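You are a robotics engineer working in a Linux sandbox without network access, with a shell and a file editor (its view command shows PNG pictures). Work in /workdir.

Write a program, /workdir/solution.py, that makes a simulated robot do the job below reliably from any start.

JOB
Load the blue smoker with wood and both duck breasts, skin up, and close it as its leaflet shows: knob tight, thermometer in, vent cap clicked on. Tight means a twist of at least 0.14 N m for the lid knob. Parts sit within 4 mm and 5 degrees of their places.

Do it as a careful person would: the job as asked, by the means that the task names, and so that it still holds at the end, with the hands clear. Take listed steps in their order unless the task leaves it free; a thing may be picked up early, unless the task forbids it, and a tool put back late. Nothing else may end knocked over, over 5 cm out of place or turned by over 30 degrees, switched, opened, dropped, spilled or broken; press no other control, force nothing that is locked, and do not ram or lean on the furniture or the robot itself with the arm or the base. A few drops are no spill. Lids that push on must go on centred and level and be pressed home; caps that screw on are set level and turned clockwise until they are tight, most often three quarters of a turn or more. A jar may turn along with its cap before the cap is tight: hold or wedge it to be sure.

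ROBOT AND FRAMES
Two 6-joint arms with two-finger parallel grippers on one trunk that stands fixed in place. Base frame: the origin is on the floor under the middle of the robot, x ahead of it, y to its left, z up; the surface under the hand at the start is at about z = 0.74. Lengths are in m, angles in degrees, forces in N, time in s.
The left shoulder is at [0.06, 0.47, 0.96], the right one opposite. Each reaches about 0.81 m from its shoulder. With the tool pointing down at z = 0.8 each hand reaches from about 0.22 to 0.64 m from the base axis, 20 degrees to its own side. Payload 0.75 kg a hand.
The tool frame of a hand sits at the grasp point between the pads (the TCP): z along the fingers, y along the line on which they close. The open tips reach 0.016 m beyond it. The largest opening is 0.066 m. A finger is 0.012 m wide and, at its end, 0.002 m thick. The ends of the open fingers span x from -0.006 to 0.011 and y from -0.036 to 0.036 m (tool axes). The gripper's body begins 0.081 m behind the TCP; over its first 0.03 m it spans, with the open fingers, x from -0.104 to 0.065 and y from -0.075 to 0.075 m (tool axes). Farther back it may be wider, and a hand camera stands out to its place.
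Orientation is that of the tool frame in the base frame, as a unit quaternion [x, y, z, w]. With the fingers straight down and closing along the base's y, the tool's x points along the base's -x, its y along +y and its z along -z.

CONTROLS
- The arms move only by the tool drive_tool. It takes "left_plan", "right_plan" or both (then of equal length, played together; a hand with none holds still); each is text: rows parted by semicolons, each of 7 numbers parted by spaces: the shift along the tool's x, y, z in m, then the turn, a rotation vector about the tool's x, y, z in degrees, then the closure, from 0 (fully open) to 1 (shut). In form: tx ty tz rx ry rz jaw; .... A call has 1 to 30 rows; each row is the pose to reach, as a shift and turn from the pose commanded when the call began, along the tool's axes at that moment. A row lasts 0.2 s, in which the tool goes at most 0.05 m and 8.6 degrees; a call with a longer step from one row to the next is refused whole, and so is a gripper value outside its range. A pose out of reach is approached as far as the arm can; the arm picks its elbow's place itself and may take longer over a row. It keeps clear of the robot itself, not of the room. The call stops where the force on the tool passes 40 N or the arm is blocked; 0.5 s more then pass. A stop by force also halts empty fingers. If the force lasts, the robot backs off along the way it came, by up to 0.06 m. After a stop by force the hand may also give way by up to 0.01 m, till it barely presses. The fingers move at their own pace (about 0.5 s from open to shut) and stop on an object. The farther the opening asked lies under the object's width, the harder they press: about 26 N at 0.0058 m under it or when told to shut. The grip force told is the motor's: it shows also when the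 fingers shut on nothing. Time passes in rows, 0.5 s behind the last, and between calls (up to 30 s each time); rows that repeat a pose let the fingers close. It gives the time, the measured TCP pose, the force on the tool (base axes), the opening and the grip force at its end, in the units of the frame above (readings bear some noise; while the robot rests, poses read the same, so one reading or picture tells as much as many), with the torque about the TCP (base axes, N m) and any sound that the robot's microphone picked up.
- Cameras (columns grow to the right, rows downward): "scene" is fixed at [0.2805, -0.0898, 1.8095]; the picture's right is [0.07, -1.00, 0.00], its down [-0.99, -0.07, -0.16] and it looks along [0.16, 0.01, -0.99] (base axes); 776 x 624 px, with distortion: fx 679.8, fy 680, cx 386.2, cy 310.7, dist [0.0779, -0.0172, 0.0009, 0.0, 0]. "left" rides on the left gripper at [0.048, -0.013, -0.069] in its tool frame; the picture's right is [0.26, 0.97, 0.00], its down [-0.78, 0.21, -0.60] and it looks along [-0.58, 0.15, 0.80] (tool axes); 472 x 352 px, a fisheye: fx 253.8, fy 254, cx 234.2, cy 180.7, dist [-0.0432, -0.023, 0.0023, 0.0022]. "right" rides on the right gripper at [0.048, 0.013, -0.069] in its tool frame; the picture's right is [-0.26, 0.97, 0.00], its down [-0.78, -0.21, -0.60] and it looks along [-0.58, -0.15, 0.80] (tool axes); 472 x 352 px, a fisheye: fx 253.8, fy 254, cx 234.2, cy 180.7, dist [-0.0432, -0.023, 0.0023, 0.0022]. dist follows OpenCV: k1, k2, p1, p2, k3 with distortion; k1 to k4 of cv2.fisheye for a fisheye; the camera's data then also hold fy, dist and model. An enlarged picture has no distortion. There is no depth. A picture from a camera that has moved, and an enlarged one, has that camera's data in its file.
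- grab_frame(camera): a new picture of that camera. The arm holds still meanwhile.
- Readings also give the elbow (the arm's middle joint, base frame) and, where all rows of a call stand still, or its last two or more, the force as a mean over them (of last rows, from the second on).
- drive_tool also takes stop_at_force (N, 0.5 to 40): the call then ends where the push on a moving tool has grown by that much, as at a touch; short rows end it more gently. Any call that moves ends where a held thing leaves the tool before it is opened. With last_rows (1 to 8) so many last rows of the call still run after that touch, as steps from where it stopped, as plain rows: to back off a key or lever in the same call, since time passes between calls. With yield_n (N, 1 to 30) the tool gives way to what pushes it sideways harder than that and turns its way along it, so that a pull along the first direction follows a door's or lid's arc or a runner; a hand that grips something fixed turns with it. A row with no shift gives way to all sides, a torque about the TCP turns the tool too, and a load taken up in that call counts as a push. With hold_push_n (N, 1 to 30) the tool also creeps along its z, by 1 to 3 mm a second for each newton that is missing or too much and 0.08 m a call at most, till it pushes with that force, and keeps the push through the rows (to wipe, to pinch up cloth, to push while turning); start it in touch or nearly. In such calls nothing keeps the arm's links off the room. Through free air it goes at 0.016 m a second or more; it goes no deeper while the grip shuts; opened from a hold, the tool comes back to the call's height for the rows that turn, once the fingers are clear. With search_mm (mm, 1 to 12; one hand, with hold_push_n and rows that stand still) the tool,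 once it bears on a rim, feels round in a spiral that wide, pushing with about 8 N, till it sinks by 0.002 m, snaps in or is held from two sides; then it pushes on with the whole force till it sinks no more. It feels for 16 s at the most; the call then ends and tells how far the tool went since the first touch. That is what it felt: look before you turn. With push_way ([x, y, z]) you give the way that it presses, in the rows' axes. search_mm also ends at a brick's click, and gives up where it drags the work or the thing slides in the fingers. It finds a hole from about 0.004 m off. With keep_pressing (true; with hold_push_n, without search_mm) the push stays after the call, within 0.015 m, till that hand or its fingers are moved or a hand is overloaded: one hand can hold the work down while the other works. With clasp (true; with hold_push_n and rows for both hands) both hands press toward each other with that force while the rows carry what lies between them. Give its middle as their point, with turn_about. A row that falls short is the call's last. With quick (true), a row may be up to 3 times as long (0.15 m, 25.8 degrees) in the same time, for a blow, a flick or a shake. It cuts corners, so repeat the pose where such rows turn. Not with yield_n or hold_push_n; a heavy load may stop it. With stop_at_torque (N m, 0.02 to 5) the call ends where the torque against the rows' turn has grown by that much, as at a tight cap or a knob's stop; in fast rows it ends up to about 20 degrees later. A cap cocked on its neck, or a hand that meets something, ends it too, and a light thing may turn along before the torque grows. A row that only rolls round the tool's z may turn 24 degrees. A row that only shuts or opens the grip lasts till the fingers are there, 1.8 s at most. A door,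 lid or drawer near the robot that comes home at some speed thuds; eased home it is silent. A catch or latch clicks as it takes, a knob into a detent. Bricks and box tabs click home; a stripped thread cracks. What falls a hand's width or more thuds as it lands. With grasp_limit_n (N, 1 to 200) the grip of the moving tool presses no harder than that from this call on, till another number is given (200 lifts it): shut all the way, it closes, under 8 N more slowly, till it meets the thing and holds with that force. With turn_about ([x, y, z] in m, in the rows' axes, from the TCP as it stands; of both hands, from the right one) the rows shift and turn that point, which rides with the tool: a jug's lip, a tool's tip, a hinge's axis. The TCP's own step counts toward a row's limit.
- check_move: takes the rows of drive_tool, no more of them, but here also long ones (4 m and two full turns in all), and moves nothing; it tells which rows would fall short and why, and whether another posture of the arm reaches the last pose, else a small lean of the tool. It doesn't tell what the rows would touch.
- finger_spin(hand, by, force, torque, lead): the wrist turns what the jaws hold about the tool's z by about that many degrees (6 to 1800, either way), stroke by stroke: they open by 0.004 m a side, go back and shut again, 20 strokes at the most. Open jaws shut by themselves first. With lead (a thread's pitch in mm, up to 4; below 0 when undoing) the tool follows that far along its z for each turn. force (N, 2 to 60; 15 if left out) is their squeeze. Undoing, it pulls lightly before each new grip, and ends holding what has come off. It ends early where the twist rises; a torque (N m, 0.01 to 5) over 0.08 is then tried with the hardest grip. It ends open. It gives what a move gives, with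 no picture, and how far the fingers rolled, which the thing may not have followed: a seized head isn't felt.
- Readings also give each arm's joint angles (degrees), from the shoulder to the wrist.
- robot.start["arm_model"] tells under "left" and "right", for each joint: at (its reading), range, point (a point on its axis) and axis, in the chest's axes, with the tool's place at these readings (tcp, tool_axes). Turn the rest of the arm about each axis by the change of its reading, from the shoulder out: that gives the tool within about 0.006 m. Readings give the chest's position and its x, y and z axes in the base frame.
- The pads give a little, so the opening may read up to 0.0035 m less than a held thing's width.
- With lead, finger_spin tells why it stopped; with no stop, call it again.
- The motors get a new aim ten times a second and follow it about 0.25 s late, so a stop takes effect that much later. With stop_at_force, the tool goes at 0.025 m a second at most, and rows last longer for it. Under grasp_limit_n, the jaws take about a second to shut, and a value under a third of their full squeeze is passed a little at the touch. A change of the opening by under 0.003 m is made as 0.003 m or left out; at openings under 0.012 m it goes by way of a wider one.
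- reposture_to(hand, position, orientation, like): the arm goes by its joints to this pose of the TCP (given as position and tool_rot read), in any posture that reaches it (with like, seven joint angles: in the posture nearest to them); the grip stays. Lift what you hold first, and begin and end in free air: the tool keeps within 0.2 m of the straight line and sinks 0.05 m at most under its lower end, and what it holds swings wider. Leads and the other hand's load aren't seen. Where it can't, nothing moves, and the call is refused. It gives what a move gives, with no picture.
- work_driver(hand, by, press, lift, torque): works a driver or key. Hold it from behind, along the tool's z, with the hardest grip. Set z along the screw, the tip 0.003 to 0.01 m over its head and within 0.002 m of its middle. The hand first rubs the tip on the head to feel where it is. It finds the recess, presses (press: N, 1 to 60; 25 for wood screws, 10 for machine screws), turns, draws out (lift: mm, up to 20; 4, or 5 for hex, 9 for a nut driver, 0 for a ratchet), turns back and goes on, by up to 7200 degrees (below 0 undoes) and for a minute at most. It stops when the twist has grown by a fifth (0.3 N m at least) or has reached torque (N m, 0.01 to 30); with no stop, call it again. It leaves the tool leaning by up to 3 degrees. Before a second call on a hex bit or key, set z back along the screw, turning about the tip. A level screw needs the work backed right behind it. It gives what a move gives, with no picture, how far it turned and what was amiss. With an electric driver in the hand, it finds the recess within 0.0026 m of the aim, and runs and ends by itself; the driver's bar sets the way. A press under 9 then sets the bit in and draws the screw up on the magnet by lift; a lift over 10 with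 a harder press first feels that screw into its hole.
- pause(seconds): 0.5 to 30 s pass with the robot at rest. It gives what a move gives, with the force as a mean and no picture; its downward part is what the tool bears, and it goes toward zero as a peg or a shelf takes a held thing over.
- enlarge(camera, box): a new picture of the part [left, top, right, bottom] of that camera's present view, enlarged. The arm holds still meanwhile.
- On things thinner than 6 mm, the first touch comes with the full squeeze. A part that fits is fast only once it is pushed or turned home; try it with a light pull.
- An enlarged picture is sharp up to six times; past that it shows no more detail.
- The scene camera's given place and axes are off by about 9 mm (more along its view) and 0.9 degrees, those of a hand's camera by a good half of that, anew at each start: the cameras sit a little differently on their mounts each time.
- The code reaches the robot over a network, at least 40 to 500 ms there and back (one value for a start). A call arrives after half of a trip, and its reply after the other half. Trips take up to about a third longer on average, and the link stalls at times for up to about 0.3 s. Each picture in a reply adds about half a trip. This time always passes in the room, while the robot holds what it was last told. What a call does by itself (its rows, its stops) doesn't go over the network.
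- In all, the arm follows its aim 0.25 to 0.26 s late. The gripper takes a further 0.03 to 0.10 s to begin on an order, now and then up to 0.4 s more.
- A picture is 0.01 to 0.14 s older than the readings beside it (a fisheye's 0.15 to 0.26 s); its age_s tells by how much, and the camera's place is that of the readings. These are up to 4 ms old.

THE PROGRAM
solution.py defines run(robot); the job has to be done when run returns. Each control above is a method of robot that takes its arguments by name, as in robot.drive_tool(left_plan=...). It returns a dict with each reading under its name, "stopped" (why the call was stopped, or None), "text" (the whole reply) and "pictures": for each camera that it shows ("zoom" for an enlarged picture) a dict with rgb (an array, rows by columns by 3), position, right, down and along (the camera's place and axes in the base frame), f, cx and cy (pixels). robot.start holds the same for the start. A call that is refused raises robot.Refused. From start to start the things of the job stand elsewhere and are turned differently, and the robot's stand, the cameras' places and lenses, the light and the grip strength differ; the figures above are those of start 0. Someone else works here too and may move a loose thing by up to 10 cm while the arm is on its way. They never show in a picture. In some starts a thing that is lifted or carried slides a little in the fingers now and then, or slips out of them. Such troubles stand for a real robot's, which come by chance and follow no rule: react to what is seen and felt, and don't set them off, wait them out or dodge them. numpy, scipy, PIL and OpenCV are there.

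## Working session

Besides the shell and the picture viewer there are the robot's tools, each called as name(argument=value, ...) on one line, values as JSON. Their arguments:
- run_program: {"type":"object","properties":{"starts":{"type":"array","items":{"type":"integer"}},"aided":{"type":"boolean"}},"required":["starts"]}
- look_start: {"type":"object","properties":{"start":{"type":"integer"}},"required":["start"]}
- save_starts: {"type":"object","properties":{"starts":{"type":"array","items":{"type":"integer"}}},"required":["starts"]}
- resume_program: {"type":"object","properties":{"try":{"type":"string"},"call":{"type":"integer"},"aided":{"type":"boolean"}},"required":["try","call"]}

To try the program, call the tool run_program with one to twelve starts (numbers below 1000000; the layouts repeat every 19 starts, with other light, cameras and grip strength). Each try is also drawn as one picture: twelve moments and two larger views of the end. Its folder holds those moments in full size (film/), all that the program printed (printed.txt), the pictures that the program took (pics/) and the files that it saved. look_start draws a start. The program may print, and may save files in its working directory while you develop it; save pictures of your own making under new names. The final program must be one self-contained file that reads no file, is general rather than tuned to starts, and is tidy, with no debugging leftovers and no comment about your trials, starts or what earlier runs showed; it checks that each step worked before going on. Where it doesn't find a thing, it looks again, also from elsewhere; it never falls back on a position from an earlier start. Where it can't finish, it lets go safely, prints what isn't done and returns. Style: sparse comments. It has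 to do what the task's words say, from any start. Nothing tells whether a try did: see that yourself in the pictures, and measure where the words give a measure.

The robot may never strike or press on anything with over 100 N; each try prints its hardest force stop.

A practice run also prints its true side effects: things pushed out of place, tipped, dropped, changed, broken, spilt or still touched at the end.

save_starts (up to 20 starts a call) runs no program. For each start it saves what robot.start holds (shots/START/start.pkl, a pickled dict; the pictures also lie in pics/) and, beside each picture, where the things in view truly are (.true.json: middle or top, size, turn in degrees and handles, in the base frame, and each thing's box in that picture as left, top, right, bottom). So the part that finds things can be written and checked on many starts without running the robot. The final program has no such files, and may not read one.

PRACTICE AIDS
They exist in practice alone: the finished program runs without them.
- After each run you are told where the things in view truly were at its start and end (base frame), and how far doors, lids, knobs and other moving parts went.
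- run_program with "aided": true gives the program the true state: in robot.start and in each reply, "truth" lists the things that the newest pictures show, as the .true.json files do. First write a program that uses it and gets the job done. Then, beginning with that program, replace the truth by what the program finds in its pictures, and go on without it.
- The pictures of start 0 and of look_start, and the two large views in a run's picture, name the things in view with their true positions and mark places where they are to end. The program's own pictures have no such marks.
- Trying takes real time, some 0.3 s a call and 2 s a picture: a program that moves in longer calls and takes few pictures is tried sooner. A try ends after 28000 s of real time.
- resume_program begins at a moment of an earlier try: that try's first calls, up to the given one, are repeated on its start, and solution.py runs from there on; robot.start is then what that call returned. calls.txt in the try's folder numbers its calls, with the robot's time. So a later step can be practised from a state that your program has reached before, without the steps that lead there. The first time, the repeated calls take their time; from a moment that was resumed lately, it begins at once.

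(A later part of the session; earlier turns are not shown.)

```bash
cd /workdir; cat src/d_belief.py src/e_arm.py src/f_world.py
```

```text
# ---------------------------------------------------------------- arm geometry

UPPER, BEND, FORE, HAND = 305.85, 11.227, 300.0, 199.7


def chain(side, q):
    """The tool's pose, and a point on and the direction of each joint's axis."""
    waist = rz(q[0])
    forearm = waist @ ry(q[1] + q[2])
    rolled = forearm @ rz(q[3])
    tool = rolled @ ry(q[4]) @ rz(q[5])
    shoulder = np.array([60, 470 * side, 960.0])
    elbow = shoulder + UPPER * (waist @ ry(q[1] + BEND))[:, 2]
    wrist = elbow + FORE * forearm[:, 2]
    return (pose(wrist + HAND * tool[:, 2], tool), np.array([shoulder, shoulder, elbow, wrist, wrist, wrist]),
            np.array([EZ, waist[:, 1], waist[:, 1], forearm[:, 2], rolled[:, 1], tool[:, 2]]))


def fk(side, q):
    return chain(side, q)[0]


def jacobian(side, q):
    T, points, axes = chain(side, q)
    return np.r_[np.radians(np.cross(axes, T[:3, 3] - points).T), axes.T]


def ik(side, T):
    w = T[:3, 3] - HAND * T[:3, 2] - [60, 470 * side, 960]
    cosine = (w @ w - UPPER ** 2 - FORE ** 2) / (2 * UPPER * FORE)
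    if abs(cosine) >= 1:
        return None
    bend = np.arccos(cosine)
    upper = np.arctan2(np.hypot(w[0], w[1]), w[2]) - np.arctan2(FORE * np.sin(bend), UPPER + FORE * cosine)
    waist, upper, bend = np.degrees([np.arctan2(w[1], w[0]), upper, bend])
    M = (rz(waist) @ ry(upper + bend)).T @ T[:3, :3]
    wrist = [np.arctan2(M[1, 2], M[0, 2]), np.arccos(np.clip(M[2, 2], -1, 1)), np.arctan2(M[2, 1], -M[2, 0])]
    return np.r_[waist, upper - BEND, bend + BEND, np.degrees(wrist)]


def joint_loads(side, q):
    """How much of the arm's weight each joint bears, about 1 at full stretch."""
    outward = fk(side, q)[:3, 2] @ rz(q[0])[:, 0]
    upper, fore = np.sin(np.radians([q[1] + BEND, q[1] + q[2]]))
    return np.array([0, 0.6 * upper + 0.4 * fore + 0.1 * outward, fore + 0.25 * outward, 0, outward, 0])


# ---------------------------------------------------------------- estimation

class Belief:
    """An extended Kalman filter over named vectors and poses."""

    def __init__(self):
        self.value, self.slots, self.cov = {}, {}, np.zeros((0, 0))

    def __getitem__(self, name):
        return self.value[name]

    def save(self):
        return dict(self.value), self.cov.copy()

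    def restore(self, saved):
        self.value, self.cov = dict(saved[0]), saved[1].copy()

    def moved(self, name, step):
        value = self.value[name]
        return nudge(value, step) if value.ndim == 2 else value + step

    def put(self, name, value, sd):
        """Sets a block afresh, independent of all others."""
        if name not in self.slots:
            self.slots[name] = np.arange(len(sd)) + len(self.cov)
            self.cov = np.pad(self.cov, (0, len(sd)))
        slot = self.slots[name]
        self.value[name] = value
        self.cov[slot], self.cov[:, slot] = 0, 0
        self.cov[slot, slot] = np.square(sd)

    def blur(self, name, sd):
        self.cov[self.slots[name], self.slots[name]] += np.square(sd)

    def fade(self, name, keep, sd):
        slot = self.slots[name]
        self.value[name] = self.value[name] * keep
        self.cov[slot] *= keep
        self.cov[:, slot] *= keep
        self.blur(name, np.sqrt(1 - keep ** 2) * np.array(sd))

    def slope(self, function, names):
        """A pose that depends on the named blocks, and its derivative."""
        T, H = function(), np.zeros((6, len(self.cov)))
        for name in set(names):
            saved = self.value[name]
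            for column, step in zip(self.slots[name], np.eye(len(self.slots[name])) * 1e-3):
                self.value[name] = self.moved(name, step)
                H[:, column] = between(T, function()) * 1e3
                self.value[name] = saved
        return T, H

    def derive(self, name, function, names, sd):
        """Replaces a pose by a function of the present state."""
        T, H = self.slope(function, names)
        slot, cross = self.slots[name], H @ self.cov
        self.cov[slot], self.cov[:, slot] = cross, cross.T
        self.cov[np.ix_(slot, slot)] = cross @ H.T + np.diag(np.square(sd))
        self.value[name] = T

    def absorb(self, H, spread, step, information):
        """Takes in a step that was fitted with spread as its prior."""
        gain = self.cov @ H.T
        change = gain @ np.linalg.solve(spread, step)
        self.cov = self.cov - gain @ np.linalg.solve(information @ spread + np.eye(len(step)), information) @ gain.T
        self.cov = (self.cov + self.cov.T) / 2
        self.value = {name: self.moved(name, change[slot]) for name, slot in self.slots.items()}


# ---------------------------------------------------------------- arm control

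# Reading minus command of each joint once it has moved up, or down, its range.
LAG = np.array([[-0.14, 0.12], [0.41, 3.35], [-0.1, 0.8], [-0.15, 0.15], [-0.22, 0.34], [-0.33, 0.28]])
GIVE = np.array([0.23, 0.24, 0.24, 0.5, 0.5, 0.5])  # degrees per N m
LEARNING = np.array([0.35, 0.7, 0.5, 0.3, 0.3, 0.3])
LIMITS = np.array([[-165, -95, 24, -165, 8, -172], [165, 69, 172, 165, 123, 172]])
DRIFT = [1, 1, 1, 0.25, 0.25, 0.25]
OPEN = 66


class Stopped(Trouble):
    """A move ended early."""


class Arm:
    """One arm, with its friction and with the errors of its readings as parts of the belief."""

    def __init__(self, robot, belief, name):
        self.robot, self.belief, self.name = robot, belief, name
        self.side = side = 1 if name == "left" else -1
        self.signs = np.array([-side, 1, 1, -side, 1, -side])
        self.blocks = [(name, part) for part in ("zero", "flex", "tool", "drift")]
        belief.put(self.blocks[0], np.zeros(6), [1.2, 1.5, 1.5, 3, 2.5, 2.5])
        belief.put(self.blocks[1], np.zeros(6), [0.8] * 6)
        belief.put(self.blocks[2], np.eye(4), [2, 2, 3, 0.4, 0.4, 0.4])
        belief.put(self.blocks[3], np.zeros(6), DRIFT)
        self.mount = name, "mount"
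        axes = np.c_[[0.256 * side, 0.9667, 0], [-0.7756, 0.2054 * side, -0.5969], [-0.577, 0.1528 * side, 0.8023]]
        belief.put(self.mount, pose([47.8, -12.6 * side, -70], turn(turn_of(axes))), [4, 4, 4, 0.35, 0.35, 0.35])
        self.q, self.held, self.hold, self.jaw = None, None, None, 0.0
        self.parked = self.synced = self.calibrated = self.clicked = False
        self.way, self.extra, self.load = np.zeros(6, int), np.zeros((6, 2)), np.zeros(3)
        self.read(robot.start)
        self.aim = self.q - self.lag(self.q)

    def read(self, reply):
        name = self.name
        T = pose(np.array(reply[name + "_position"]) * 1000, Rotation.from_quat(reply[name + "_tool_rot"]).as_matrix())
        q = np.delete(reply[name + "_joint angles"], 2) * self.signs
        J = jacobian(self.side, q)
        q = q + np.linalg.solve(J.T @ J + 1.3 * np.eye(6), J.T @ between(fk(self.side, q), T))
        if self.q is not None:
            self.belief.fade(self.blocks[3], np.exp(-norm((q - self.q) * [1, 1, 1, 0.6, 0.6, 0.4]) / 40), DRIFT)
        self.q, self.reply, self.width = q, reply, reply[name + "_gripper_width"] * 1000
        self.clicked |= bool(re.search("heard:.*(snap|click)", reply.get("text", "")))

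    def twist(self):
        """The torque that resists a clockwise turn, in N m."""
        return -self.place()[:3, 2] @ self.reply[self.name + "_torque"]

    def place(self, q=None):
        """Where the tool truly is at these readings."""
        zero, flex, tool, drift = (self.belief[block] for block in self.blocks)
        q = self.q if q is None else q
        return nudge(fk(self.side, q + zero + flex * joint_loads(self.side, q)) @ tool, drift)

    def camera(self):
        return self.place() @ self.belief[self.mount]

    def joints_for(self, T):
        zero, flex, tool, drift = (self.belief[block] for block in self.blocks)
        q = ik(self.side, nudge(T, -drift) @ inv(tool))
        if q is not None:
            q = q - zero - flex * joint_loads(self.side, q - zero)
            if ((q > LIMITS[0]) & (q < LIMITS[1])).all():
                return q
        return None

    def over(self, T, z):
        """The pose T at another height, drawn toward the shoulder as far as the reach demands."""
        back = unit(np.r_[[60, 470 * self.side] - T[:2, 3], np.zeros(4)])
        for pull in range(0, 150, 10):
            U = nudge(at_height(T, z), pull * back)
            q = self.joints_for(U)
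            if q is not None and q[2] > 36:
                return U
        return at_height(T, z)

    def lag(self, q, way=None):
        way, scale = self.way if way is None else way, np.ones(6)
        scale[1:3] = np.maximum(0.2, joint_loads(self.side, q)[1:3])
        torque = np.degrees(self.load @ jacobian(self.side, q)[:3]) / 1000
        return LAG[range(6), way] * scale + self.extra[range(6), way] + GIVE * torque

    def path(self, A, B, step=25):
        """Readings along a straight, eased move, turning whichever way the wrist allows."""
        yaw = yaw_of(B[:3, :3] @ A[:3, :3].T)
        rest, shift = turn_of(rz(-yaw) @ B[:3, :3] @ A[:3, :3].T), B[:3, 3] - A[:3, 3]
        for angle in (yaw, yaw - np.copysign(360, yaw)):
            count = int(1.5 * max(norm(shift), 3.5 * abs(angle), 3.5 * norm(rest)) / step) + 2
            t = np.linspace(0, 1, count + 1)
            path = [self.joints_for(pose(A[:3, 3] + s * shift, rz(s * angle) @ turn(s * rest) @ A[:3, :3]))
                    for s in t * t * (3 - 2 * t)]
            if all(q is not None for q in path) and abs(np.diff(path, axis=0)).max() < 25:
                return path[1:]
        return None

    def play(self, aims, **options):
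        """Sends commanded joint angles as rows."""
        for first in range(0, len(aims), 30):
            origin, part = inv(fk(self.side, self.aim)), aims[first:first + 30]
            steps = [origin @ fk(self.side, q) for q in part]
            rows = "; ".join(" ".join(f"{v:.6f}" for v in (*D[:3, 3] / 1000, *turn_of(D), self.jaw)) for D in steps)
            self.read(self.robot.drive_tool(**{self.name + "_plan": rows}, **options))
            self.aim, self.parked = part[-1], False
            trace("play", self.name, len(part), "dev", self.q - self.aim, "F", np.array(self.reply[self.name + "_contact_force"]), "w", round(self.width, 1), options, brief(self.reply))  # DEV
            if self.reply["stopped"] or "out of reach" in self.reply["text"]:
                self.lose_aim()
                raise Stopped(f"the {self.name} arm stopped: {self.reply['stopped'] or 'out of reach'}")

    def lose_aim(self):
        self.aim, self.synced = self.q - [0, 1.8, 0.3, 0, 0, 0], False

    def relax(self):
        """Takes the strain off the arm, so that it stays put when it lets go."""
        self.load, self.extra = np.zeros(3), np.zeros((6, 2))
        self.play(list(np.linspace(self.aim, self.q - (self.lag(self.q, 0) + self.lag(self.q, 1)) / 2, 4)[1:]))

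    def follow(self, path, learn=True, **options):
        """Moves the readings along a path, commanding each joint ahead by its friction."""
        last, aims, asked = self.q, [self.aim], np.zeros(6, bool)
        for k, q in enumerate(path):
            way = self.way
            moves = abs((path[min(2, len(path) - 1)] if k < 2 else q) - last) > 0.04
            self.way = np.where(moves, (path[min(2, len(path) - 1)] if k < 2 else q) < last, way)
            stages = [self.q, q] if k == 0 and (way != self.way).any() else [q]
            last, asked = np.where(moves & (k > 1), q, last), asked | moves
            for stage in stages:
                aim = np.where(asked, stage - self.lag(stage), aims[-1])
                step = between(fk(self.side, aims[-1]), fk(self.side, aim))
                aims += list(np.linspace(aims[-1], aim, int(max(norm(step[:3]) / 45, norm(step[3:]) / 8)) + 2)[1:])
        before = self.q  # DEV
        self.play(aims[1:] + aims[-1:], **options)
        pickle.dump((self.side, before, np.array(path), np.array(aims), self.q, self.way.copy(), asked, learn, self.held and self.held.sort), open("moves.pkl", "ab"))  # DEV
        if learn and self.synced:
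            self.extra[range(6), self.way] += np.clip(self.q - path[-1], -1.5, 1.5) * asked * LEARNING
        elif learn:
            self.aim = self.aim + (self.q - path[-1]) * asked
        trace("  miss", between(self.place(path[-1]), self.place()), "q", self.q - path[-1], "way", self.way)  # DEV

    def go(self, T, step=25, **options):
        path = self.path(self.place(), T, step)
        if path is None:
            raise Trouble(f"the {self.name} arm cannot reach {T[:3, 3].round()}")
        self.follow(path, **options)

    def joints_to_shift(self, point, miss, spared=()):
        """The change of the joints that shifts a point of the tool, sparing the shoulder and elbow, which stick."""
        weight, cost = np.array([1, 1, 0.5, 0.8, 0.8, 0.8]), np.array([0.5, 0.5, 1.0, 0.2, 0.2, 0.2])
        J, cost[list(spared)] = jacobian(self.side, self.q), 1e3
        J[:3] += np.radians(np.cross(J[3:].T, self.place()[:3, :3] @ point).T)
        J = J * weight[:, None]
        for _ in range(3):
            change = np.linalg.solve(J.T @ J + np.diag(cost ** 2), J.T @ (miss * weight))
            cost[abs(change) < [0.04, 0.12, 0.45, 0, 0, 0]] = 1e3
        return change

    def creep(self, T, point=TIP, stir=0.0, **options):
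        """A short move of a point of the tool, which may circle on its way; returns how far it stays off."""
        miss = between(self.place() @ pose(point), T @ pose(point))
        count = 28 if stir else int(norm(miss[:3]) / 3) + 1
        t = np.linspace(0, 1, count + 1)[1:, None]
        path = self.q + t * self.joints_to_shift(point, miss)
        if stir:
            circle = [self.joints_to_shift(point, stir * axis, (1, 2)) for axis in np.eye(6)[:2]]
            path += np.minimum(1, 8 * np.minimum(t, 1 - t)) * np.c_[np.cos(20 * t), np.sin(20 * t)] @ circle
        self.follow(list(path), **options)
        return between(self.place() @ pose(point), T @ pose(point))

    def press(self, force, **options):
        """Pushes straight down for a while."""
        rows = "; ".join([f"0 0 0 0 0 0 {self.jaw}"] * 12)
        self.read(self.robot.drive_tool(**{self.name + "_plan": rows}, hold_push_n=force,
                                        push_way=list(-self.place()[2, :3]), **options))
        trace("press", self.name, force, options, "at", self.place()[:3, 3], "F", np.array(self.reply[self.name + "_contact_force"]), brief(self.reply))  # DEV
        self.lose_aim()

    def roll(self, angle, step, **options):
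        """Turns the last joint alone; tells whether it went all the way."""
        count = int(abs(angle) / step) + 1
        try:
            self.play([self.aim + np.eye(6)[5] * angle * (k + 1) / count for k in range(count)], **options)
        except Stopped:
            return False
        return True

    def settle(self, T, tolerance=0.5, point=TIP):
        miss = between(self.place() @ pose(point), T @ pose(point))
        blocked = 0
        for _ in range(3):
            if norm(miss[:2]) < tolerance and abs(miss[2]) < 1 + tolerance and norm(miss[3:]) < 1.3:
                break
            miss = self.creep(T, point)
            blocked += miss[2] < -4
            pressing = self.reply[self.name + "_contact_force"][2] > 19
            if blocked == 3 or (blocked and pressing):
                raise Stopped(f"the {self.name} hand bears on something")
            if pressing:
                break

    def jump(self, T):
        """Goes through free air by the joints, which also sets the command anew."""
        q = self.joints_for(T)
        if q is None:
            raise Trouble(f"the {self.name} arm cannot reach {T[:3, 3].round()}")
        self.way, self.extra = (q < self.q) * 1, np.zeros((6, 2))
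        aim = q - self.lag(q)
        goal = fk(self.side, aim)
        self.read(self.robot.reposture_to(hand=self.name, position=list(goal[:3, 3] / 1000),
                                          orientation=list(Rotation.from_matrix(goal[:3, :3]).as_quat()),
                                          like=list(np.insert(aim * self.signs, 2, 0))))
        self.aim, self.parked, self.synced = aim, False, True
        trace("jump", self.name, T[:3, 3], "q", q, "miss", self.q - q, brief(self.reply))  # DEV
        if self.reply["stopped"]:
            self.lose_aim()
            raise Stopped(f"the {self.name} arm stopped: {self.reply['stopped']}")

    def open(self, width=OPEN):
        self.jaw = 1 - min(width, OPEN) / OPEN
        self.play([self.aim] * 3, grasp_limit_n=200)

    def shut(self, force):
        self.jaw = 1.0
        self.play([self.aim] * 5, grasp_limit_n=force)


# ---------------------------------------------------------------- the things and how they are seen

MISTAKES = {"block": [flat(0, 0, 90, 0)], "grid": [flat(0, -12, 0, 0), flat(0, 12, 0, 0)]}


class Thing:
    """A thing whose pose is kept relative to what bears it: the table, another thing or an arm."""

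    def __init__(self, belief, name):
        self.belief, self.name, self.sort = belief, name, name.split()[0]
        self.kind, self.parent, self.found = KINDS[self.sort], None, False
        belief.put(name, flat(400, 0, 0), [100] * 6)
        self.slot, self.origin, self.last, self.sighting = None, None, None, (np.nan, self.place())
        self.tries, self.misses, self.unseen, self.sought = 0, 0, False, False

    @property
    def blocks(self):
        return [self.name] + (self.parent.blocks if self.parent else [])

    def place(self):
        return self.parent.place() @ self.belief[self.name] if self.parent else self.belief[self.name]

    def known(self):
        return self.found and (not isinstance(self.parent, Thing) or self.parent.known())

    def rides(self, other):
        return self is other or self.parent is other or (isinstance(self.parent, Thing) and self.parent.rides(other))

    def wanted(self):
        """The share of edges that confirms it: less if it was missed before and yet had not moved."""
        return max(0.2, self.kind.least - 0.15 - 0.08 * self.misses)

    def lose(self):
        self.last, self.found = self.place(), False

    def attach(self, parent, relative, sd):
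        self.parent, self.found = parent, True
        self.belief.put(self.name, relative, sd)

    def rest(self, parent, z, shift, spin):
        """Takes the thing to stand level at a height in its new parent's frame."""
        T = inv(parent.place()) @ self.place() if parent else self.place()
        self.attach(parent, flat(*T[:2, 3], yaw_of(T), z), [shift, shift, 0.3, 0.2, 0.2, spin])


class World:
    def __init__(self, robot):
        self.robot, self.belief = robot, Belief()
        self.things = {name: Thing(self.belief, name) for name in (
            "lid", "pan", "stand", "thermometer", "cap", "guard", "grid", "board", "duck 1", "duck 2", "knob",
            "block 1", "block 2", "block 3")}
        self.belief.put("scene", np.eye(4), [8, 8, 12, 0.7, 0.7, 0.7])
        self.arms = [Arm(robot, self.belief, name) for name in ("left", "right")]
        self.overview = Shot(robot.start["pictures"]["scene"])
        self.scene_mount = self.overview.T

    def known(self):
        return [thing for thing in self.things.values() if thing.known()]

    def scene_camera(self):
        error = self.belief["scene"]
        return pose(self.scene_mount[:3, 3] + error[:3, 3], error[:3, :3] @ self.scene_mount[:3, :3])

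    def fit(self, shot, camera, blocks, subject, edges_at, size, slack=1.0, wanted=0.4):
        """Fits a subject's edges to a picture and takes the result in if enough of them match."""
        shot.T = start = camera()
        T, H = self.belief.slope(lambda: start @ inv(camera()) @ subject.place(), blocks + subject.blocks)
        ray = np.r_[T[:3, 3] - start[:3, 3], 0, 0, 0] * 0.3 / size
        noise = np.diag([0.25] * 3 + [20 / size] * 3) ** 2 + np.outer(ray, ray)
        spread = H @ self.belief.cov @ H.T + slack ** 2 * noise
        rounds = 4 if np.trace(spread[:3, :3]) > 30 or np.trace(spread[3:, 3:]) > 12 else 2
        step, information, share, count = fit_edges(shot, edges_at, T, spread, rounds)
        good = share > wanted and count > (12 if share > 0.5 else 16)
        trace("  fit", subject.name, "ok" if good else "BAD", round(share, 2), count, step, "sd", np.sqrt(np.diag(spread))) if count or subject.name == self.focus else 0  # DEV
        if good:
            self.belief.absorb(H, spread, step, information)
            shot.T = camera()
        return share if good or (wanted > 1 and count > 12) else 0

    def around(self, thing, shot):
        """What may hide a thing in a picture; a hand's own load is masked instead."""
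        near = [other for other in self.known()
                if other is not thing and norm((other.place() - thing.place())[:3, 3]) < 330
                and not (shot.fisheye and isinstance(other.parent, Arm))]
        return [(PLATFORM, pose(6 * EX))] + [(other.kind, other.place()) for other in near]

    def fit_thing(self, shot, camera, blocks, thing, wanted=0.4):
        eye, others, floor = camera()[:3, 3], self.around(thing, shot), thing.kind.lowest(thing.place()) + 1
        return self.fit(shot, camera, blocks, thing, lambda T: visible_edges(thing.kind, T, eye, others, floor),
                        thing.kind.size[:2].max(), 3 if thing.sort == "duck" else 1, wanted)

    def locate(self, shot, camera, blocks, thing, wanted=0.4, doubts=(0, 4), enough=0.72):
        """Fits a thing as well as can be, trying with more doubt and from the poses it is easily mistaken for."""
        belief, loose = self.belief, isinstance(thing.parent, Arm)
        before = best = belief.save()
        most = 0
        scale = np.array([1, 0.25, 1, 0.3, 1.5, 0.3] if loose else [1, 1, 0, 0, 0, 1])
        for doubt in doubts:
            for mistake in [np.eye(4)] + MISTAKES.get(thing.sort, []) * (thing.parent is None):
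                belief.restore(before)
                belief.value[thing.name] = belief[thing.name] @ mistake
                belief.blur(thing.name, doubt * scale)
                if doubt and not loose and len(blocks) > 1:
                    belief.blur(blocks[3], np.multiply(DRIFT, 2))
                share = self.fit_thing(shot, camera, blocks, thing, wanted)
                margin = 0.02 if not (doubt and most) else 0.15 if loose else 0.08
                if share > most + margin and (share > thing.kind.least + 0.05 or not (doubt and loose)):
                    most, best = share, belief.save()
            if most > (0.5 if loose and not doubt else enough):
                break
        belief.restore(best)
        shot.T = camera()
        if most and thing.sort == "thermometer" and not is_tipped(thing.place()):
            self.read_dial(shot, thing, 20 if shot.fisheye else 180)
        return most

    def read_dial(self, shot, thing, limit):
        """Corrects the thermometer's turn about its stem, by less than a limit, from where its needle points."""
        def redness(points):
            return -sample(shot.tones, shot.project(apply(thing.place(), points + 52.8 * EZ))).sum(2)

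        radii, across = np.linspace(3, 11.5, 12), np.linspace(-1.5, 1.5, 31)
        axes = np.array([rz(NEEDLE + angle).T for angle in range(360)])
        rays = redness(radii[:, None] * axes[:, None, 0])
        angle = gaussian_filter1d(np.percentile(rays - np.median(rays, 0), 30, axis=1), 2, mode="wrap").argmax()
        strip = redness(radii[:, None, None] * axes[angle, 0] + across[:, None] * axes[angle, 1])
        weight = np.maximum(1e-9, 2 * strip - strip.max(1, keepdims=True) - strip.min(1, keepdims=True))
        angle = wrap(angle + np.degrees(np.polyfit(radii, weight @ across / weight.sum(1), 1)[0]))
        trace("  dial", round(angle, 1))  # DEV
        if abs(angle) < limit:
            self.belief.value[thing.name] = self.belief[thing.name] @ pose(R=rz(angle))

    def align(self, shot, camera, blocks, things):
        """Fits several things as one, which finds a camera's pose from far off."""
        anchor, eye, parts = things[0], camera()[:3, 3], []
        for thing in things:
            into = inv(anchor.place()) @ thing.place()
            rows = visible_edges(thing.kind, thing.place(), eye, self.around(thing, shot))
            parts.append(np.c_[apply(into, rows[:, :3]), rows[:, 3:6] @ into[:3, :3].T, rows[:, 6:9] @ into[:3, :3].T,
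                               rows[:, 9:]][::2])
        return self.fit(shot, camera, blocks, anchor, lambda T: np.vstack(parts), 300, 6, 0.3)

    def in_view(self, shot, thing):
        """The share of a thing's edges that a picture can show."""
        T, eye = thing.place(), shot.T[:3, 3]
        points = apply(T, visible_edges(thing.kind, T, eye, self.around(thing, shot))[:, :3])
        seen = sample(shot.free, np.r_[shot.project(points), [[0, 0]]][None], cv2.INTER_NEAREST).sum()
        return seen / max(1, len(visible_edges(thing.kind, T, eye, [])))

    def grab(self, camera):
        return Shot(self.robot.grab_frame(camera=camera)["pictures"][camera])

    def fit_fingers(self, shot, arm, wanted):
        return self.fit(shot, arm.camera, arm.blocks + [arm.mount], arm, lambda T: finger_edges(arm.width), 200, 0.5,
                        wanted)

    def calibrate(self, arm):
        """Finds where a hand's camera sits by the fingers, seen against one background after another."""
        for k, (x, yaw) in enumerate(itertools.product((360, 440, 280), (0, 60, -60))):
            arm.jump(pose([x, 200 * arm.side, 990], rz(yaw) @ DOWN))
            arm.open()
            self.focus = arm.name  # DEV
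            if self.fit_fingers(self.grab(arm.name), arm, 0.92 - 0.03 * k):
                break
        arm.calibrated = True

    def look(self, arm, *things):
        """Looks with a hand's camera at what it holds, at these things and at landmarks; returns the shares matched."""
        shot, blocks, shares = self.grab(arm.name), arm.blocks + [arm.mount], {}
        trace("look", arm.name, "#%d" % mark(shot), "at", arm.place()[:3, 3], "q", arm.q); self.focus = things[0].name if things else None  # DEV
        if not arm.held and arm.width > OPEN - 3:
            self.fit_fingers(shot, arm, 0.6)
        shot.T = arm.camera()
        for finger in finger_solids(arm.width):
            shot.hide(arm.place(), finger, 1.2)
        if arm.held:
            shares[arm.held] = self.locate(shot, arm.camera, blocks, arm.held, 0.3, (0, 2, 5, 11))
            wired = arm.held.sort == "grid"
            for part in arm.held.kind.outlines if wired else arm.held.kind.solids:
                shot.hide(arm.held.place(), part, 1.2 if wired else 2)
        marks = [thing for thing in self.known() if not thing.rides(arm) and self.in_view(shot, thing) > 0.3]
        marks.sort(key=lambda thing: norm(thing.place()[:3, 3] - shot.T[:3, 3]) / thing.kind.size[:2].max() ** 0.5)
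        _, H = self.belief.slope(arm.camera, blocks)
        if marks and np.trace((H @ self.belief.cov @ H.T)[3:, 3:]) > 3:
            self.align(shot, arm.camera, blocks, marks)
        for thing in [thing for thing in marks if thing not in things and thing.sort != "duck"][:3]:
            self.fit_thing(shot, arm.camera, blocks, thing, 0.55)
        doubts = (0,) if arm.held and arm.held.kind.size.max() > 150 else (0, 4)  # a wide load hides too much
        for thing in things:
            shares[thing] = self.locate(shot, arm.camera, blocks, thing, thing.wanted(), doubts,
                                        0.45 if arm.held else 0.72)
        keep(shot)  # DEV
        self.shot = shot
        return shares

    def hide_arms(self, shot):
        for arm in self.arms:
            _, points, _ = chain(arm.side, arm.q)
            for solid in hand_body(round(arm.width)).solids:
                shot.hide(arm.place(), solid, 10)
            for a, b in ((points[1], points[2]), (points[2], points[3])):
                shot.hide(np.eye(4), Solid(np.vstack([end + slab(40, 40, -40, 40).corners for end in (a, b)])), 10)

    def zoom(self, points, margin):
        """An enlarged scene picture around some points."""
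        self.overview.T = self.scene_camera()
        pixels = self.overview.project(points)
        low, high = pixels.min(0) - margin * 0.65, pixels.max(0) + margin * 0.65
        grow = np.maximum(0, 110 - (high - low)) / 2
        low, high = np.clip([low - grow, high + grow], 0, self.overview.size)
        if (high - low).min() < 20:
            return None
        shot = Shot(self.robot.enlarge(camera="scene", box=[int(v) for v in (*low, *high)])["pictures"]["zoom"])
        shot.T = self.scene_camera()
        self.hide_arms(shot)
        trace("zoom", "#%d" % mark(shot)); self.focus = None  # DEV
        return shot

    def look_from_above(self, *things):
        """Fits things on an enlarged scene picture; returns the shares matched."""
        shot = self.zoom(np.vstack([apply(thing.place(), thing.kind.wire) for thing in things]), 25)
        shares = {thing: self.fit_thing(shot, self.scene_camera, ["scene"], thing, 0.5) if shot else 0
                  for thing in things}
        keep(shot)  # DEV
        return shares

    def layout(self, *without):
        """The bodies around, with their poses, but for some things and what they bear."""
        return [(PLATFORM, np.eye(4))] + [(thing.kind, thing.place()) for thing in self.known()
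                                          if not any(thing.rides(other) for other in without)]


def clearance(body, T, layout, far=30):
    return min([far] + [body.gap(T, other, U, far) for other, U in layout])
```

```bash
cd /workdir; cat src/g_survey.py
```

```text
# ---------------------------------------------------------------- finding the things

# Mean and spread of a colour, as tones less those of the table, and what any other colour counts.
COLOURS = {
    "wood": ((0, 0, 0), (0.4, 0.12, 0.045), 0.05),
    "blue": ((-0.17, 0.65, 0.05), (0.4, 0.25, 0.12), 0.02),
    "steel": ((0.2, 0.25, 0.01), (0.3, 0.1, 0.06), 0.05),
    "black": ((-0.25, 0.25, 0), (0.25, 0.12, 0.06), 0.05),
    "rubber": ((-0.95, 0.28, 0), (0.3, 0.15, 0.08), 0.05),
    "red": ((0, -0.35, -0.35), (0.3, 0.22, 0.15), 0.05),
    "skin": ((0.22, 0.08, 0.045), (0.25, 0.11, 0.075), 0.15),
    "cherry": ((0.17, 0, 0.01), (0.11, 0.1, 0.05), 0.35),
    "pale": ((0.18, 0.05, 0.04), (0.4, 0.3, 0.055), 0.05),
    "flesh": ((-0.1, -0.15, -0.28), (0.3, 0.18, 0.12), 0.05),
}


def patch(x, y, z, a, b):
    return np.array([[x + i * a, y + k * b, z] for i in (-1, 0, 1) for k in (-1, 0, 1)])


AROUND = "wood", np.array([34 * rz(a)[:, 0] for a in range(0, 360, 30)])
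PATCHES = {
    "pan": [("blue", patch(0, 0, 60, 52, 87))],
    "lid": [("blue", patch(0, 0, 40, 55, 45)), ("rubber", patch(0, GROMMET, 46, 2, 2))],
    "guard": [("steel", patch(0, 0, 27, 42, 78))], "grid": [("wood", patch(0, 0, 2, 45, 78))],
    "block": [("pale", patch(0, 0, 13, 6, 5)), ("cherry", patch(0, 0, 17, 8, 7)), AROUND],
    "duck": [("skin", patch(0, 0, 24, 30, 8))],
    "knob": [("black", patch(0, 0, 22, 7, 7)), AROUND], "cap": [("red", patch(0, 0, 10, 4, 4))],
    "thermometer": [("steel", patch(0, 0, 48, 7, 7))], "stand": [("wood", patch(6, 0, 40, 1, 16))],
    "board": [("steel", np.vstack([patch(0, 0, 8, 6, 24), patch(0, 0, 8, 134, 27)]))],
}
FLESH_UP = [("flesh", patch(0, 0, 2, 30, 8))]
ROUND = "knob", "cap", "thermometer"
SYMMETRY = {"lid": 360, "stand": 360} | dict.fromkeys(ROUND, 1)
TIPPED = {"block": [ry(90), rx(90)], "cap": [ry(90), ry(180)], "knob": [ry(61), ry(90), ry(180)],
          "thermometer": [ry(68), ry(90), ry(180)], "duck": [ry(180)]}
ON_STAND = {"thermometer": flat(-18, 0, 0, 6), "cap": flat(22, 0, 0, 40)}
SURE, LIKELY = 0.33, 0.2  # merits of a place found for a thing
ORIGIN, CELLS, PITCH = np.array([50, -720]), (400, 680), 2


class TopView:
    """A picture redrawn from above on a level plane."""

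    def __init__(self, shot, z):
        self.eye, self.z = shot.T[:3, 3], z
        x, y = np.indices(CELLS) * PITCH + ORIGIN[:, None, None]
        pixels = shot.project(np.dstack([x, y, np.full(CELLS, z)]))
        self.free = sample(shot.free, pixels, cv2.INTER_NEAREST) > 0
        self.tones = sample(shot.tones, pixels)
        table = self.free & (abs(x - 375) < 145) & (abs(y + 100) < 330) & (self.tones[..., 1] < -0.12)
        self.tones -= np.median(self.tones[table], 0) if table.any() else 0

    def likeness(self, colour):
        mean, spread, least = COLOURS[colour]
        tones = self.tones - mean
        if colour == "cherry":
            tones[..., 0] -= cv2.resize(median_filter(self.tones[::4, ::4, 0], 9), CELLS[::-1])
        return (least + (1 - least) * np.exp(-0.5 * ((tones / spread) ** 2).sum(2)) * self.free).astype("f4")

    def edge_maps(self):
        """The strength of edges for eight directions of their normal."""
        gx, gy = np.gradient(self.tones, axis=(0, 1))
        sizes = [norm(gx * np.cos(a) + gy * np.sin(a), axis=2) for a in np.arange(8) * np.pi / 8]
        sizes = [np.maximum(0, sizes[k] - 0.7 * sizes[(k + 4) % 8]) for k in range(8)]
        return [np.where(self.free, cv2.GaussianBlur(cv2.dilate(size / (size + 0.03), np.ones((2, 2))), (0, 0), 0.8),
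                         0.2).astype("f4") for size in sizes]

    def cells(self, points):
        points = self.eye + (points - self.eye) * (self.z - self.eye[2]) / (points[:, 2:] - self.eye[2])
        return (points[:, :2] - ORIGIN) / PITCH


def search(shot, sort, z, patches, rest=np.eye(3), area=None):
    """The scores and poses at which a picture looks most like a thing resting at height z, within an area."""
    kind, found = KINDS[sort], []
    patches = FLESH_UP if sort == "duck" and rest[2, 2] < 0 else patches
    view = TopView(shot, z + 0.6 * kind.size[2])
    edges, colours = view.edge_maps(), [view.likeness(colour) for colour, _ in patches]
    half = int(np.clip((view.eye[2] - z) / 16, 20, 60))
    period = 360 if abs(rest[2, 2]) < 0.9 and sort in ROUND else SYMMETRY.get(sort, 180)
    yaws = np.arange(0, period, np.clip(800 // kind.size[:2].max(), 4, 10))
    tile = np.dstack(np.indices((2 * half, 2 * half))) * PITCH

    def mean_at(maps, cells, weights):
        total = np.zeros((2 * half, 2 * half), "f4")
        for image, (i, k), weight in zip(maps, np.rint(cells).astype(int) - half, weights):
            if min(i, k) >= 0:
                part = image[i:i + 2 * half, k:k + 2 * half]
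                total[:part.shape[0], :part.shape[1]] += weight * part
        return total / (np.sum(weights) + 1e-9)

    for x, y in itertools.product(np.arange(190, 700, 2 * half * PITCH), np.arange(-560, 500, 2 * half * PITCH)):
        places = tile + [x, y]
        for yaw in yaws:
            T = kind.lying(rz(yaw) @ rest, *places[half, half], z)
            score = (places[..., 0] < 720) * (area(places, yaw) if area else 1.0)
            for image, (_, points) in zip(colours, patches):
                score = score * mean_at([image] * len(points), view.cells(apply(T, points)), [1] * len(points))
            if score.max() < 0.15:
                continue
            rows = visible_edges(kind, T, view.eye, [])
            points = apply(T, rows[:, :3])
            cells = view.cells(points)
            tangent = view.cells(points + rows[:, 3:6] @ T[:3, :3].T) - cells
            bins = (np.rint(np.arctan2(tangent[:, 1], tangent[:, 0]) * 8 / np.pi).astype(int) + 4) % 8
            score = np.sqrt(score) * mean_at([edges[k] for k in bins], cells, rows[:, 12])
            for _ in range(4):
                i, k = np.unravel_index(score.argmax(), score.shape)
                found.append((score[i, k], places[i, k], yaw))
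                score[max(0, i - 8):i + 9, max(0, k - 8):k + 9] = 0
    best = []
    for score, place, yaw in sorted(found, key=lambda item: -item[0])[:600]:
        if score > 0.15 and all(norm(place - other) > 0.6 * kind.size[:2].min() for _, other, _ in best):
            best.append((score, place, yaw))
    return [(score, kind.lying(rz(yaw) @ rest, *place, z)) for score, place, yaw in best[:4]]


def leaning(kind, T, layout):
    """The pose in which a flat thing let down at T comes to rest on the bodies under it."""
    steps = [np.arange(1.5 - size / 2, size / 2, 3) for size in kind.size[:2]]
    points = apply(T, [(x, y, 0) for x, y in itertools.product(*steps)])
    cloud = np.c_[points[:, :2] - T[:2, 3], heights(points, layout)]
    planes = Solid(np.r_[cloud, np.zeros((1, 3))]).planes
    plane = max(planes[planes[:, 2] > 0.01], key=lambda plane: plane[3] / plane[2])
    tilt = unit(np.cross(EZ, plane[:3])) * np.degrees(np.arccos(plane[2]))
    return pose([*T[:2, 3], -plane[3] / plane[2]], turn(tilt) @ T[:3, :3])


class Survey(World):
    """Keeps track of what stands where on the table."""

    def __init__(self, robot):
        super().__init__(robot)
        self.left_end, self.room, self.tones = -np.inf, None, None
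        self.beyond, self.explored = np.full(CELLS, 20.0), False  # the room where the scene camera does not see
        for name, T in ON_STAND.items():
            self.things[name].attach(self.things["stand"], T, [1, 1, 0.3, 0.5, 0.5, 2])

    def rise(self, arm, z=905):
        for _ in range(4):
            with suppress(Stopped):
                if arm.place()[2, 3] < z - 8:
                    arm.go(arm.over(arm.place(), z), 20)

    def park_arms(self):
        for arm in self.arms:
            if not arm.parked:
                self.rise(arm)
                arm.jump(pose([20, arm.side * 200, 1030], rz(-arm.side * 90) @ DOWN))
                arm.parked = True

    def suppose(self, thing, T, camera, blocks, firm):
        """Puts a thing where a camera seems to show it, as unsure as that camera's pose."""
        relative = inv(camera()) @ T

        def seen():
            eye, there = camera()[:3, 3], camera() @ relative
            position = eye + (there[:3, 3] - eye) * (T[2, 3] - eye[2]) / (there[2, 3] - eye[2])
            return pose(position, rz(yaw_of(there @ inv(T))) @ T[:3, :3])

        shift, spin = 3 + thing.kind.size.max() / 40, 2 + 250 / thing.kind.size.max()
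        rise, tilt = (4, 7) if not firm else (0.7, 2) if is_tipped(T) else (0.3, 0.1)
        thing.parent, thing.found = None, True
        self.belief.derive(thing.name, seen, blocks, [shift, shift, rise, tilt, tilt, spin])

    def trail(self, thing, z, reach):
        """Where a lost thing can be: where it was, or within reach where the table has changed since it was seen."""
        tones, then = thing.sighting
        still = norm(cv2.GaussianBlur(self.tones - tones, (0, 0), 1.5), axis=2) < 0.06
        still = cv2.erode(still.astype("u1"), np.ones((int(thing.kind.size[:2].min() * 0.64) | 1,) * 2))

        def area(places, _):
            pixels = self.overview.project(np.dstack([places, np.full(places.shape[:2], z + thing.kind.size[2] / 2)]))
            way = norm(places - thing.last[:2, 3], axis=2)
            changed = sample(still, pixels, cv2.INTER_NEAREST) == 0
            return (way < 15) | (norm(places - then[:2, 3], axis=2) < 15) | ((way < reach) & changed)

        return area

    def searches(self, thing):
        """Where and how to search for a thing, in order: the height, colours, ways of resting and area."""
        sort, last, board = thing.sort, thing.last, self.things["board"]
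        riders = [other for other in self.things.values() if other.parent is thing and other.found]
        plain, upright = PATCHES[sort][:sort not in ("pan", "grid")], [np.eye(3)]
        full = PATCHES[sort] + [(colour, apply(self.belief[other.name], points))
                                for other in riders for colour, points in PATCHES[other.sort]]

        def on_board(places, yaw):
            local = (places - board.place()[:2, 3]) @ board.place()[:2, :2]
            return (abs(local) < [100, 12]).all(2) & (abs(wrap(yaw - yaw_of(board.place()), 180)) < 12)

        if sort == "duck" and board.known() and last is None:
            yield TABLE + board.kind.size[2], full, upright, on_board
        if last is not None:
            z = thing.kind.lowest(last)
            yield z, plain, upright + TIPPED.get(sort, []), self.trail(thing, z, 140)
        z = TABLE + (thing.slot[3] if thing.slot else 0)
        area = None if last is None else self.trail(thing, z, np.inf)
        yield z, plain if riders and sort != "stand" else full, upright, area
        if last is not None and sort in TIPPED:
            yield z, plain, TIPPED[sort], area

    def candidates(self, thing, shot, z, patches, rests, area):
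        """The likely poses of a thing with their scores, the likeliest first."""
        free, usual = shot.free.copy(), -90 if thing.last is None else yaw_of(thing.last)
        for other in self.known():
            if other.sort == thing.sort or not (area or (other.sort, thing.sort) == ("board", "duck")):
                for solid in other.kind.solids:
                    shot.hide(other.place(), solid, 0)
        places = [place for rest in rests for place in search(shot, thing.sort, z, patches, rest, area)]
        places.sort(key=lambda place: -place[0])
        shot.free = free
        trace("FIND", thing.name, area and area.__name__, [(round(float(s), 2), T[:2, 3], round(tilt_of(T))) for s, T in places[:6]])  # DEV
        sided = thing.sort in SYMMETRY and not thing.slot and (thing.sort != "stand" or thing.last is None)
        return [(score, T if sided or is_tipped(T) else flat(*T[:2, 3], wrap(yaw_of(T) - usual, 180) + usual, T[2, 3]))
                for score, T in places[:9]]

    def restings(self, thing, T, eye):
        """The poses that a thing appearing at T may have, each with its bearer, if seated, and whether it lies flat."""
        kind, layout = thing.kind, self.layout(thing)
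        sight = apply(T, kind.middle) - eye

        def at(z):
            return pose(T[:3, 3] + sight * (z - kind.lowest(T)) / sight[2], T[:3, :3])

        if thing.slot:
            return [(T, None, True)]
        seats = [(self.things[name], flat(0, y, 0, z)) for sort, name, y, z in SLOTS if sort == thing.sort]
        seats += [(self.things["stand"], seat) for sort, seat in ON_STAND.items() if sort == thing.sort]
        seats = [(bearer, bearer.place() @ seat) for bearer, seat in seats if bearer.known() and not is_tipped(T)]
        seated = [(at(U[2, 3]), bearer, True) for bearer, U in seats if norm((at(U[2, 3]) - U)[:2, 3]) < 10]
        cocked = [(U @ pose([11 * s, 0, 21.6], ry(-23 * s)), None, False) for _, U in seats for s in (-1, 1)
                  if thing.sort == "guard" and norm((T - U)[:2, 3]) < 30]  # with one skirt on a ledge
        z = kind.lowest(T)
        for _ in range(2):
            z = heights(apply(at(z), [kind.middle]), layout)[0]
        firm = np.ptp(heights(apply(at(z), kind.middle + 0.8 * (kind.wire - kind.middle)), layout)) < 2
        if thing.last is None:
            return [(at(z) if firm else T, None, True)]
        poses = [at(z)] * (thing.sort != "thermometer" or is_tipped(T))  # it cannot stand on its stem
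        if not firm and not is_tipped(T) and thing.sort not in ROUND:
            poses += [U for U in (at(TABLE), leaning(kind, at(z / 2 + TABLE / 2 + 5), layout)) if not is_tipped(U)]
        return seated + cocked + [(U, None, firm) for U in poses]

    def clashes(self, thing, bearer):
        """Whether a thing would stand inside another one."""
        core = apply(thing.place(), thing.kind.middle + 0.6 * (thing.kind.wire - thing.kind.middle))
        return any(other.kind.gap_to(apply(inv(other.place()), core), 1) < -5 for other in self.known()
                   if not (other.slot or other.rides(thing) or other is bearer))

    def find_in(self, thing, shot, camera, blocks, bar):
        """Searches a picture for a thing and checks the likely places, on enlarged pictures if it is the scene's.

        Returns the merit of the best place, which is taken if that passes the bar.
        """
        before, parent, best = self.belief.save(), thing.parent, None
        most, sure = 0, False
        for how in list(self.searches(thing)):
            shot.T = camera()
            for score, T in [] if sure else self.candidates(thing, shot, *how):
                if sure and norm((T - best[1])[:2, 3]) > 45:
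                    continue
                close = shot if shot.fisheye else self.zoom(apply(T, thing.kind.wire), 30)
                for U, bearer, firm in self.restings(thing, T, camera()[:3, 3]) if close else []:
                    self.suppose(thing, U, camera, blocks, firm)
                    share = self.locate(close, camera, blocks, thing, 0.4, doubts=(0,))
                    share *= min(1, 2 * self.in_view(close, thing)) * (not self.clashes(thing, bearer))
                    stayed = thing.last is not None and norm(between(thing.last, thing.place())[:3]) < 6
                    unmarked = tilt_of(U) > 150 and thing.sort in ROUND
                    share += 0.1 * unmarked + 0.08 * stayed + 0.06 * bool(bearer) - 0.04 * (not firm)
                    trace("   as", round(tilt_of(U)), U[:3, 3], bearer and bearer.name, firm, round(share, 2), "->", thing.place()[:3, 3], round(tilt_of(thing.place())))  # DEV
                    share -= thing.kind.least
                    if share > -0.1 and share + score / 2 > most:
                        most, best = share + score / 2, (self.belief.save(), U, bearer)
                        sure = share > 0.12 and most > SURE
                    self.belief.restore(before)
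                    thing.parent, thing.found = parent, False
                keep(close)  # DEV
        if most > bar:
            saved, U, bearer = best
            self.belief.restore(saved)
            thing.parent, thing.found, thing.sought, thing.misses = None, True, False, 0
            thing.sighting = self.tones, thing.place()
            if bearer:
                thing.rest(bearer, (inv(bearer.place()) @ U)[2, 3], 1.5, 1.5)
            audit(self, thing, None)  # DEV
        trace("MERIT", thing.name, round(most, 2), bar)  # DEV
        return most

    def look_for(self, thing, view=None, bar=SURE):
        """Searches for a thing from a view, which is an arm and its pose, or else with the scene camera."""
        if view is None:
            return self.find_in(thing, self.overview, self.scene_camera, ["scene"], bar)
        arm, T = view
        arm.jump(T)
        arm.open()
        self.look(arm)
        merit = self.find_in(thing, self.shot, arm.camera, arm.blocks + [arm.mount], bar)
        self.park_arms()
        return merit

    def scan(self, thing):
        """Searches from many views, the nearest first; if none leaves no doubt, it takes the best."""
        last = (400, 0) if thing.last is None else thing.last[:2, 3]
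        views = [(self.arms[y <= 0], pose([x, y, 980], ry(8) @ DOWN))
                 for x in (200, 320, 470) for y in (-400, -200, 0, 200, 380)]
        views = sorted([(arm, T) for arm, T in views if arm.joints_for(T) is not None],
                       key=lambda view: norm(view[1][:2, 3] + [60, 0] - last)) + [None]
        merits = []
        while not thing.found and len(merits) < len(views):
            merits.append(self.look_for(thing, views[len(merits)]))
        if not thing.found and max(merits) > LIKELY:
            self.look_for(thing, views[np.argmax(merits)], LIKELY)
        return thing.found

    def survey(self):
        """Checks the things on the table against a new scene picture and finds those that have gone."""
        self.park_arms()
        shot = self.overview = self.grab("scene")
        shot.T = self.scene_camera()
        self.hide_arms(shot)
        self.tones = np.where(shot.free[..., None], shot.tones, np.nan)
        trace("SURVEY #%d" % mark(shot)); self.focus = None  # DEV
        for thing in self.things.values():
            if not thing.found and thing.last is not None:
                self.look_for(thing)
        standing = [thing for thing in self.things.values() if not thing.parent and thing.sort != "duck"]
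        riding = [thing for thing in self.things.values()
                  if not (thing in standing or thing.slot or thing.sort == "pan")]
        for things in (standing, riding):
            for thing in things:
                if thing.found and self.in_view(shot, thing) > 0.5:
                    if (self.fit_thing(shot, self.scene_camera, ["scene"], thing, 2) > 0.55
                            or self.look_from_above(thing)[thing]):
                        thing.sighting = self.tones, thing.place()
                    else:
                        thing.lose()
                elif thing.found and thing.misses:
                    thing.lose()
            for thing in [thing for thing in things if not thing.found and self.look_for(thing) <= SURE]:
                if not thing.sought and not self.scan(thing):
                    thing.sought = thing.last is not None and thing.sort not in ("pan", "lid")  # it may be covered
                    if not thing.sought:
                        raise Trouble(f"the {thing.sort} is nowhere to be seen")
        shot.T = self.scene_camera()
        keep(shot)  # DEV
        self.room = self.map_table(shot)

    def explore(self):
        """Maps with a hand's camera the far right of the table, which the scene camera may not show."""
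        arm = self.arms[1]
        self.explored = True
        for y in (-520, -400):
            arm.jump(pose([250, y, 1000], ry(8) @ DOWN))
            arm.open()
            self.look(arm)
            self.beyond = self.map_table(self.shot)

    def map_table(self, shot):
        """How far each point of the table is from things that are no part of the job."""
        view = TopView(shot, TABLE)
        for thing in self.known():
            shot.hide(thing.place(), Solid(thing.kind.wire), 12)
            self.left_end = max(self.left_end, apply(thing.place(), thing.kind.wire)[:, 1].max())
        x, y = np.indices(CELLS) * PITCH + ORIGIN[:, None, None]
        unknown = (cv2.erode(TopView(shot, TABLE).free.astype("u1"), np.ones((5, 5))) > 0) & (x > 240) & (x < 640)
        sharp = norm(np.dstack(np.gradient(view.tones, axis=(0, 1))), axis=2) > 0.04
        odd = (view.likeness("wood") < 0.15) & ((view.tones[..., 0] > 0.05) | (view.tones[..., 2] < -0.1))
        odd = (odd | sharp) & unknown & (y < self.left_end - 35)
        _, clusters = cv2.connectedComponents(cv2.dilate(odd.astype("u1"), np.ones((13, 13))))
        bare = np.ones(CELLS, "u1")
        for k in np.nonzero(np.bincount(clusters[odd]) > 150)[0]:
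            cv2.fillConvexPoly(bare, cv2.convexHull(np.argwhere(odd & (clusters == k))[:, ::-1].astype("i4")), 0)
        return np.where(view.free, cv2.distanceTransform(bare, cv2.DIST_L2, 3) * PITCH, self.beyond)

    def room_at(self, points):
        i, k = np.clip((points[:, :2] - ORIGIN) // PITCH, 0, np.subtract(CELLS, 1)).astype(int).T
        return self.room[i, k].min()

    def is_bare(self, points):
        return self.room_at(points) > 40 and points[:, 1].max() < self.left_end - 35
```

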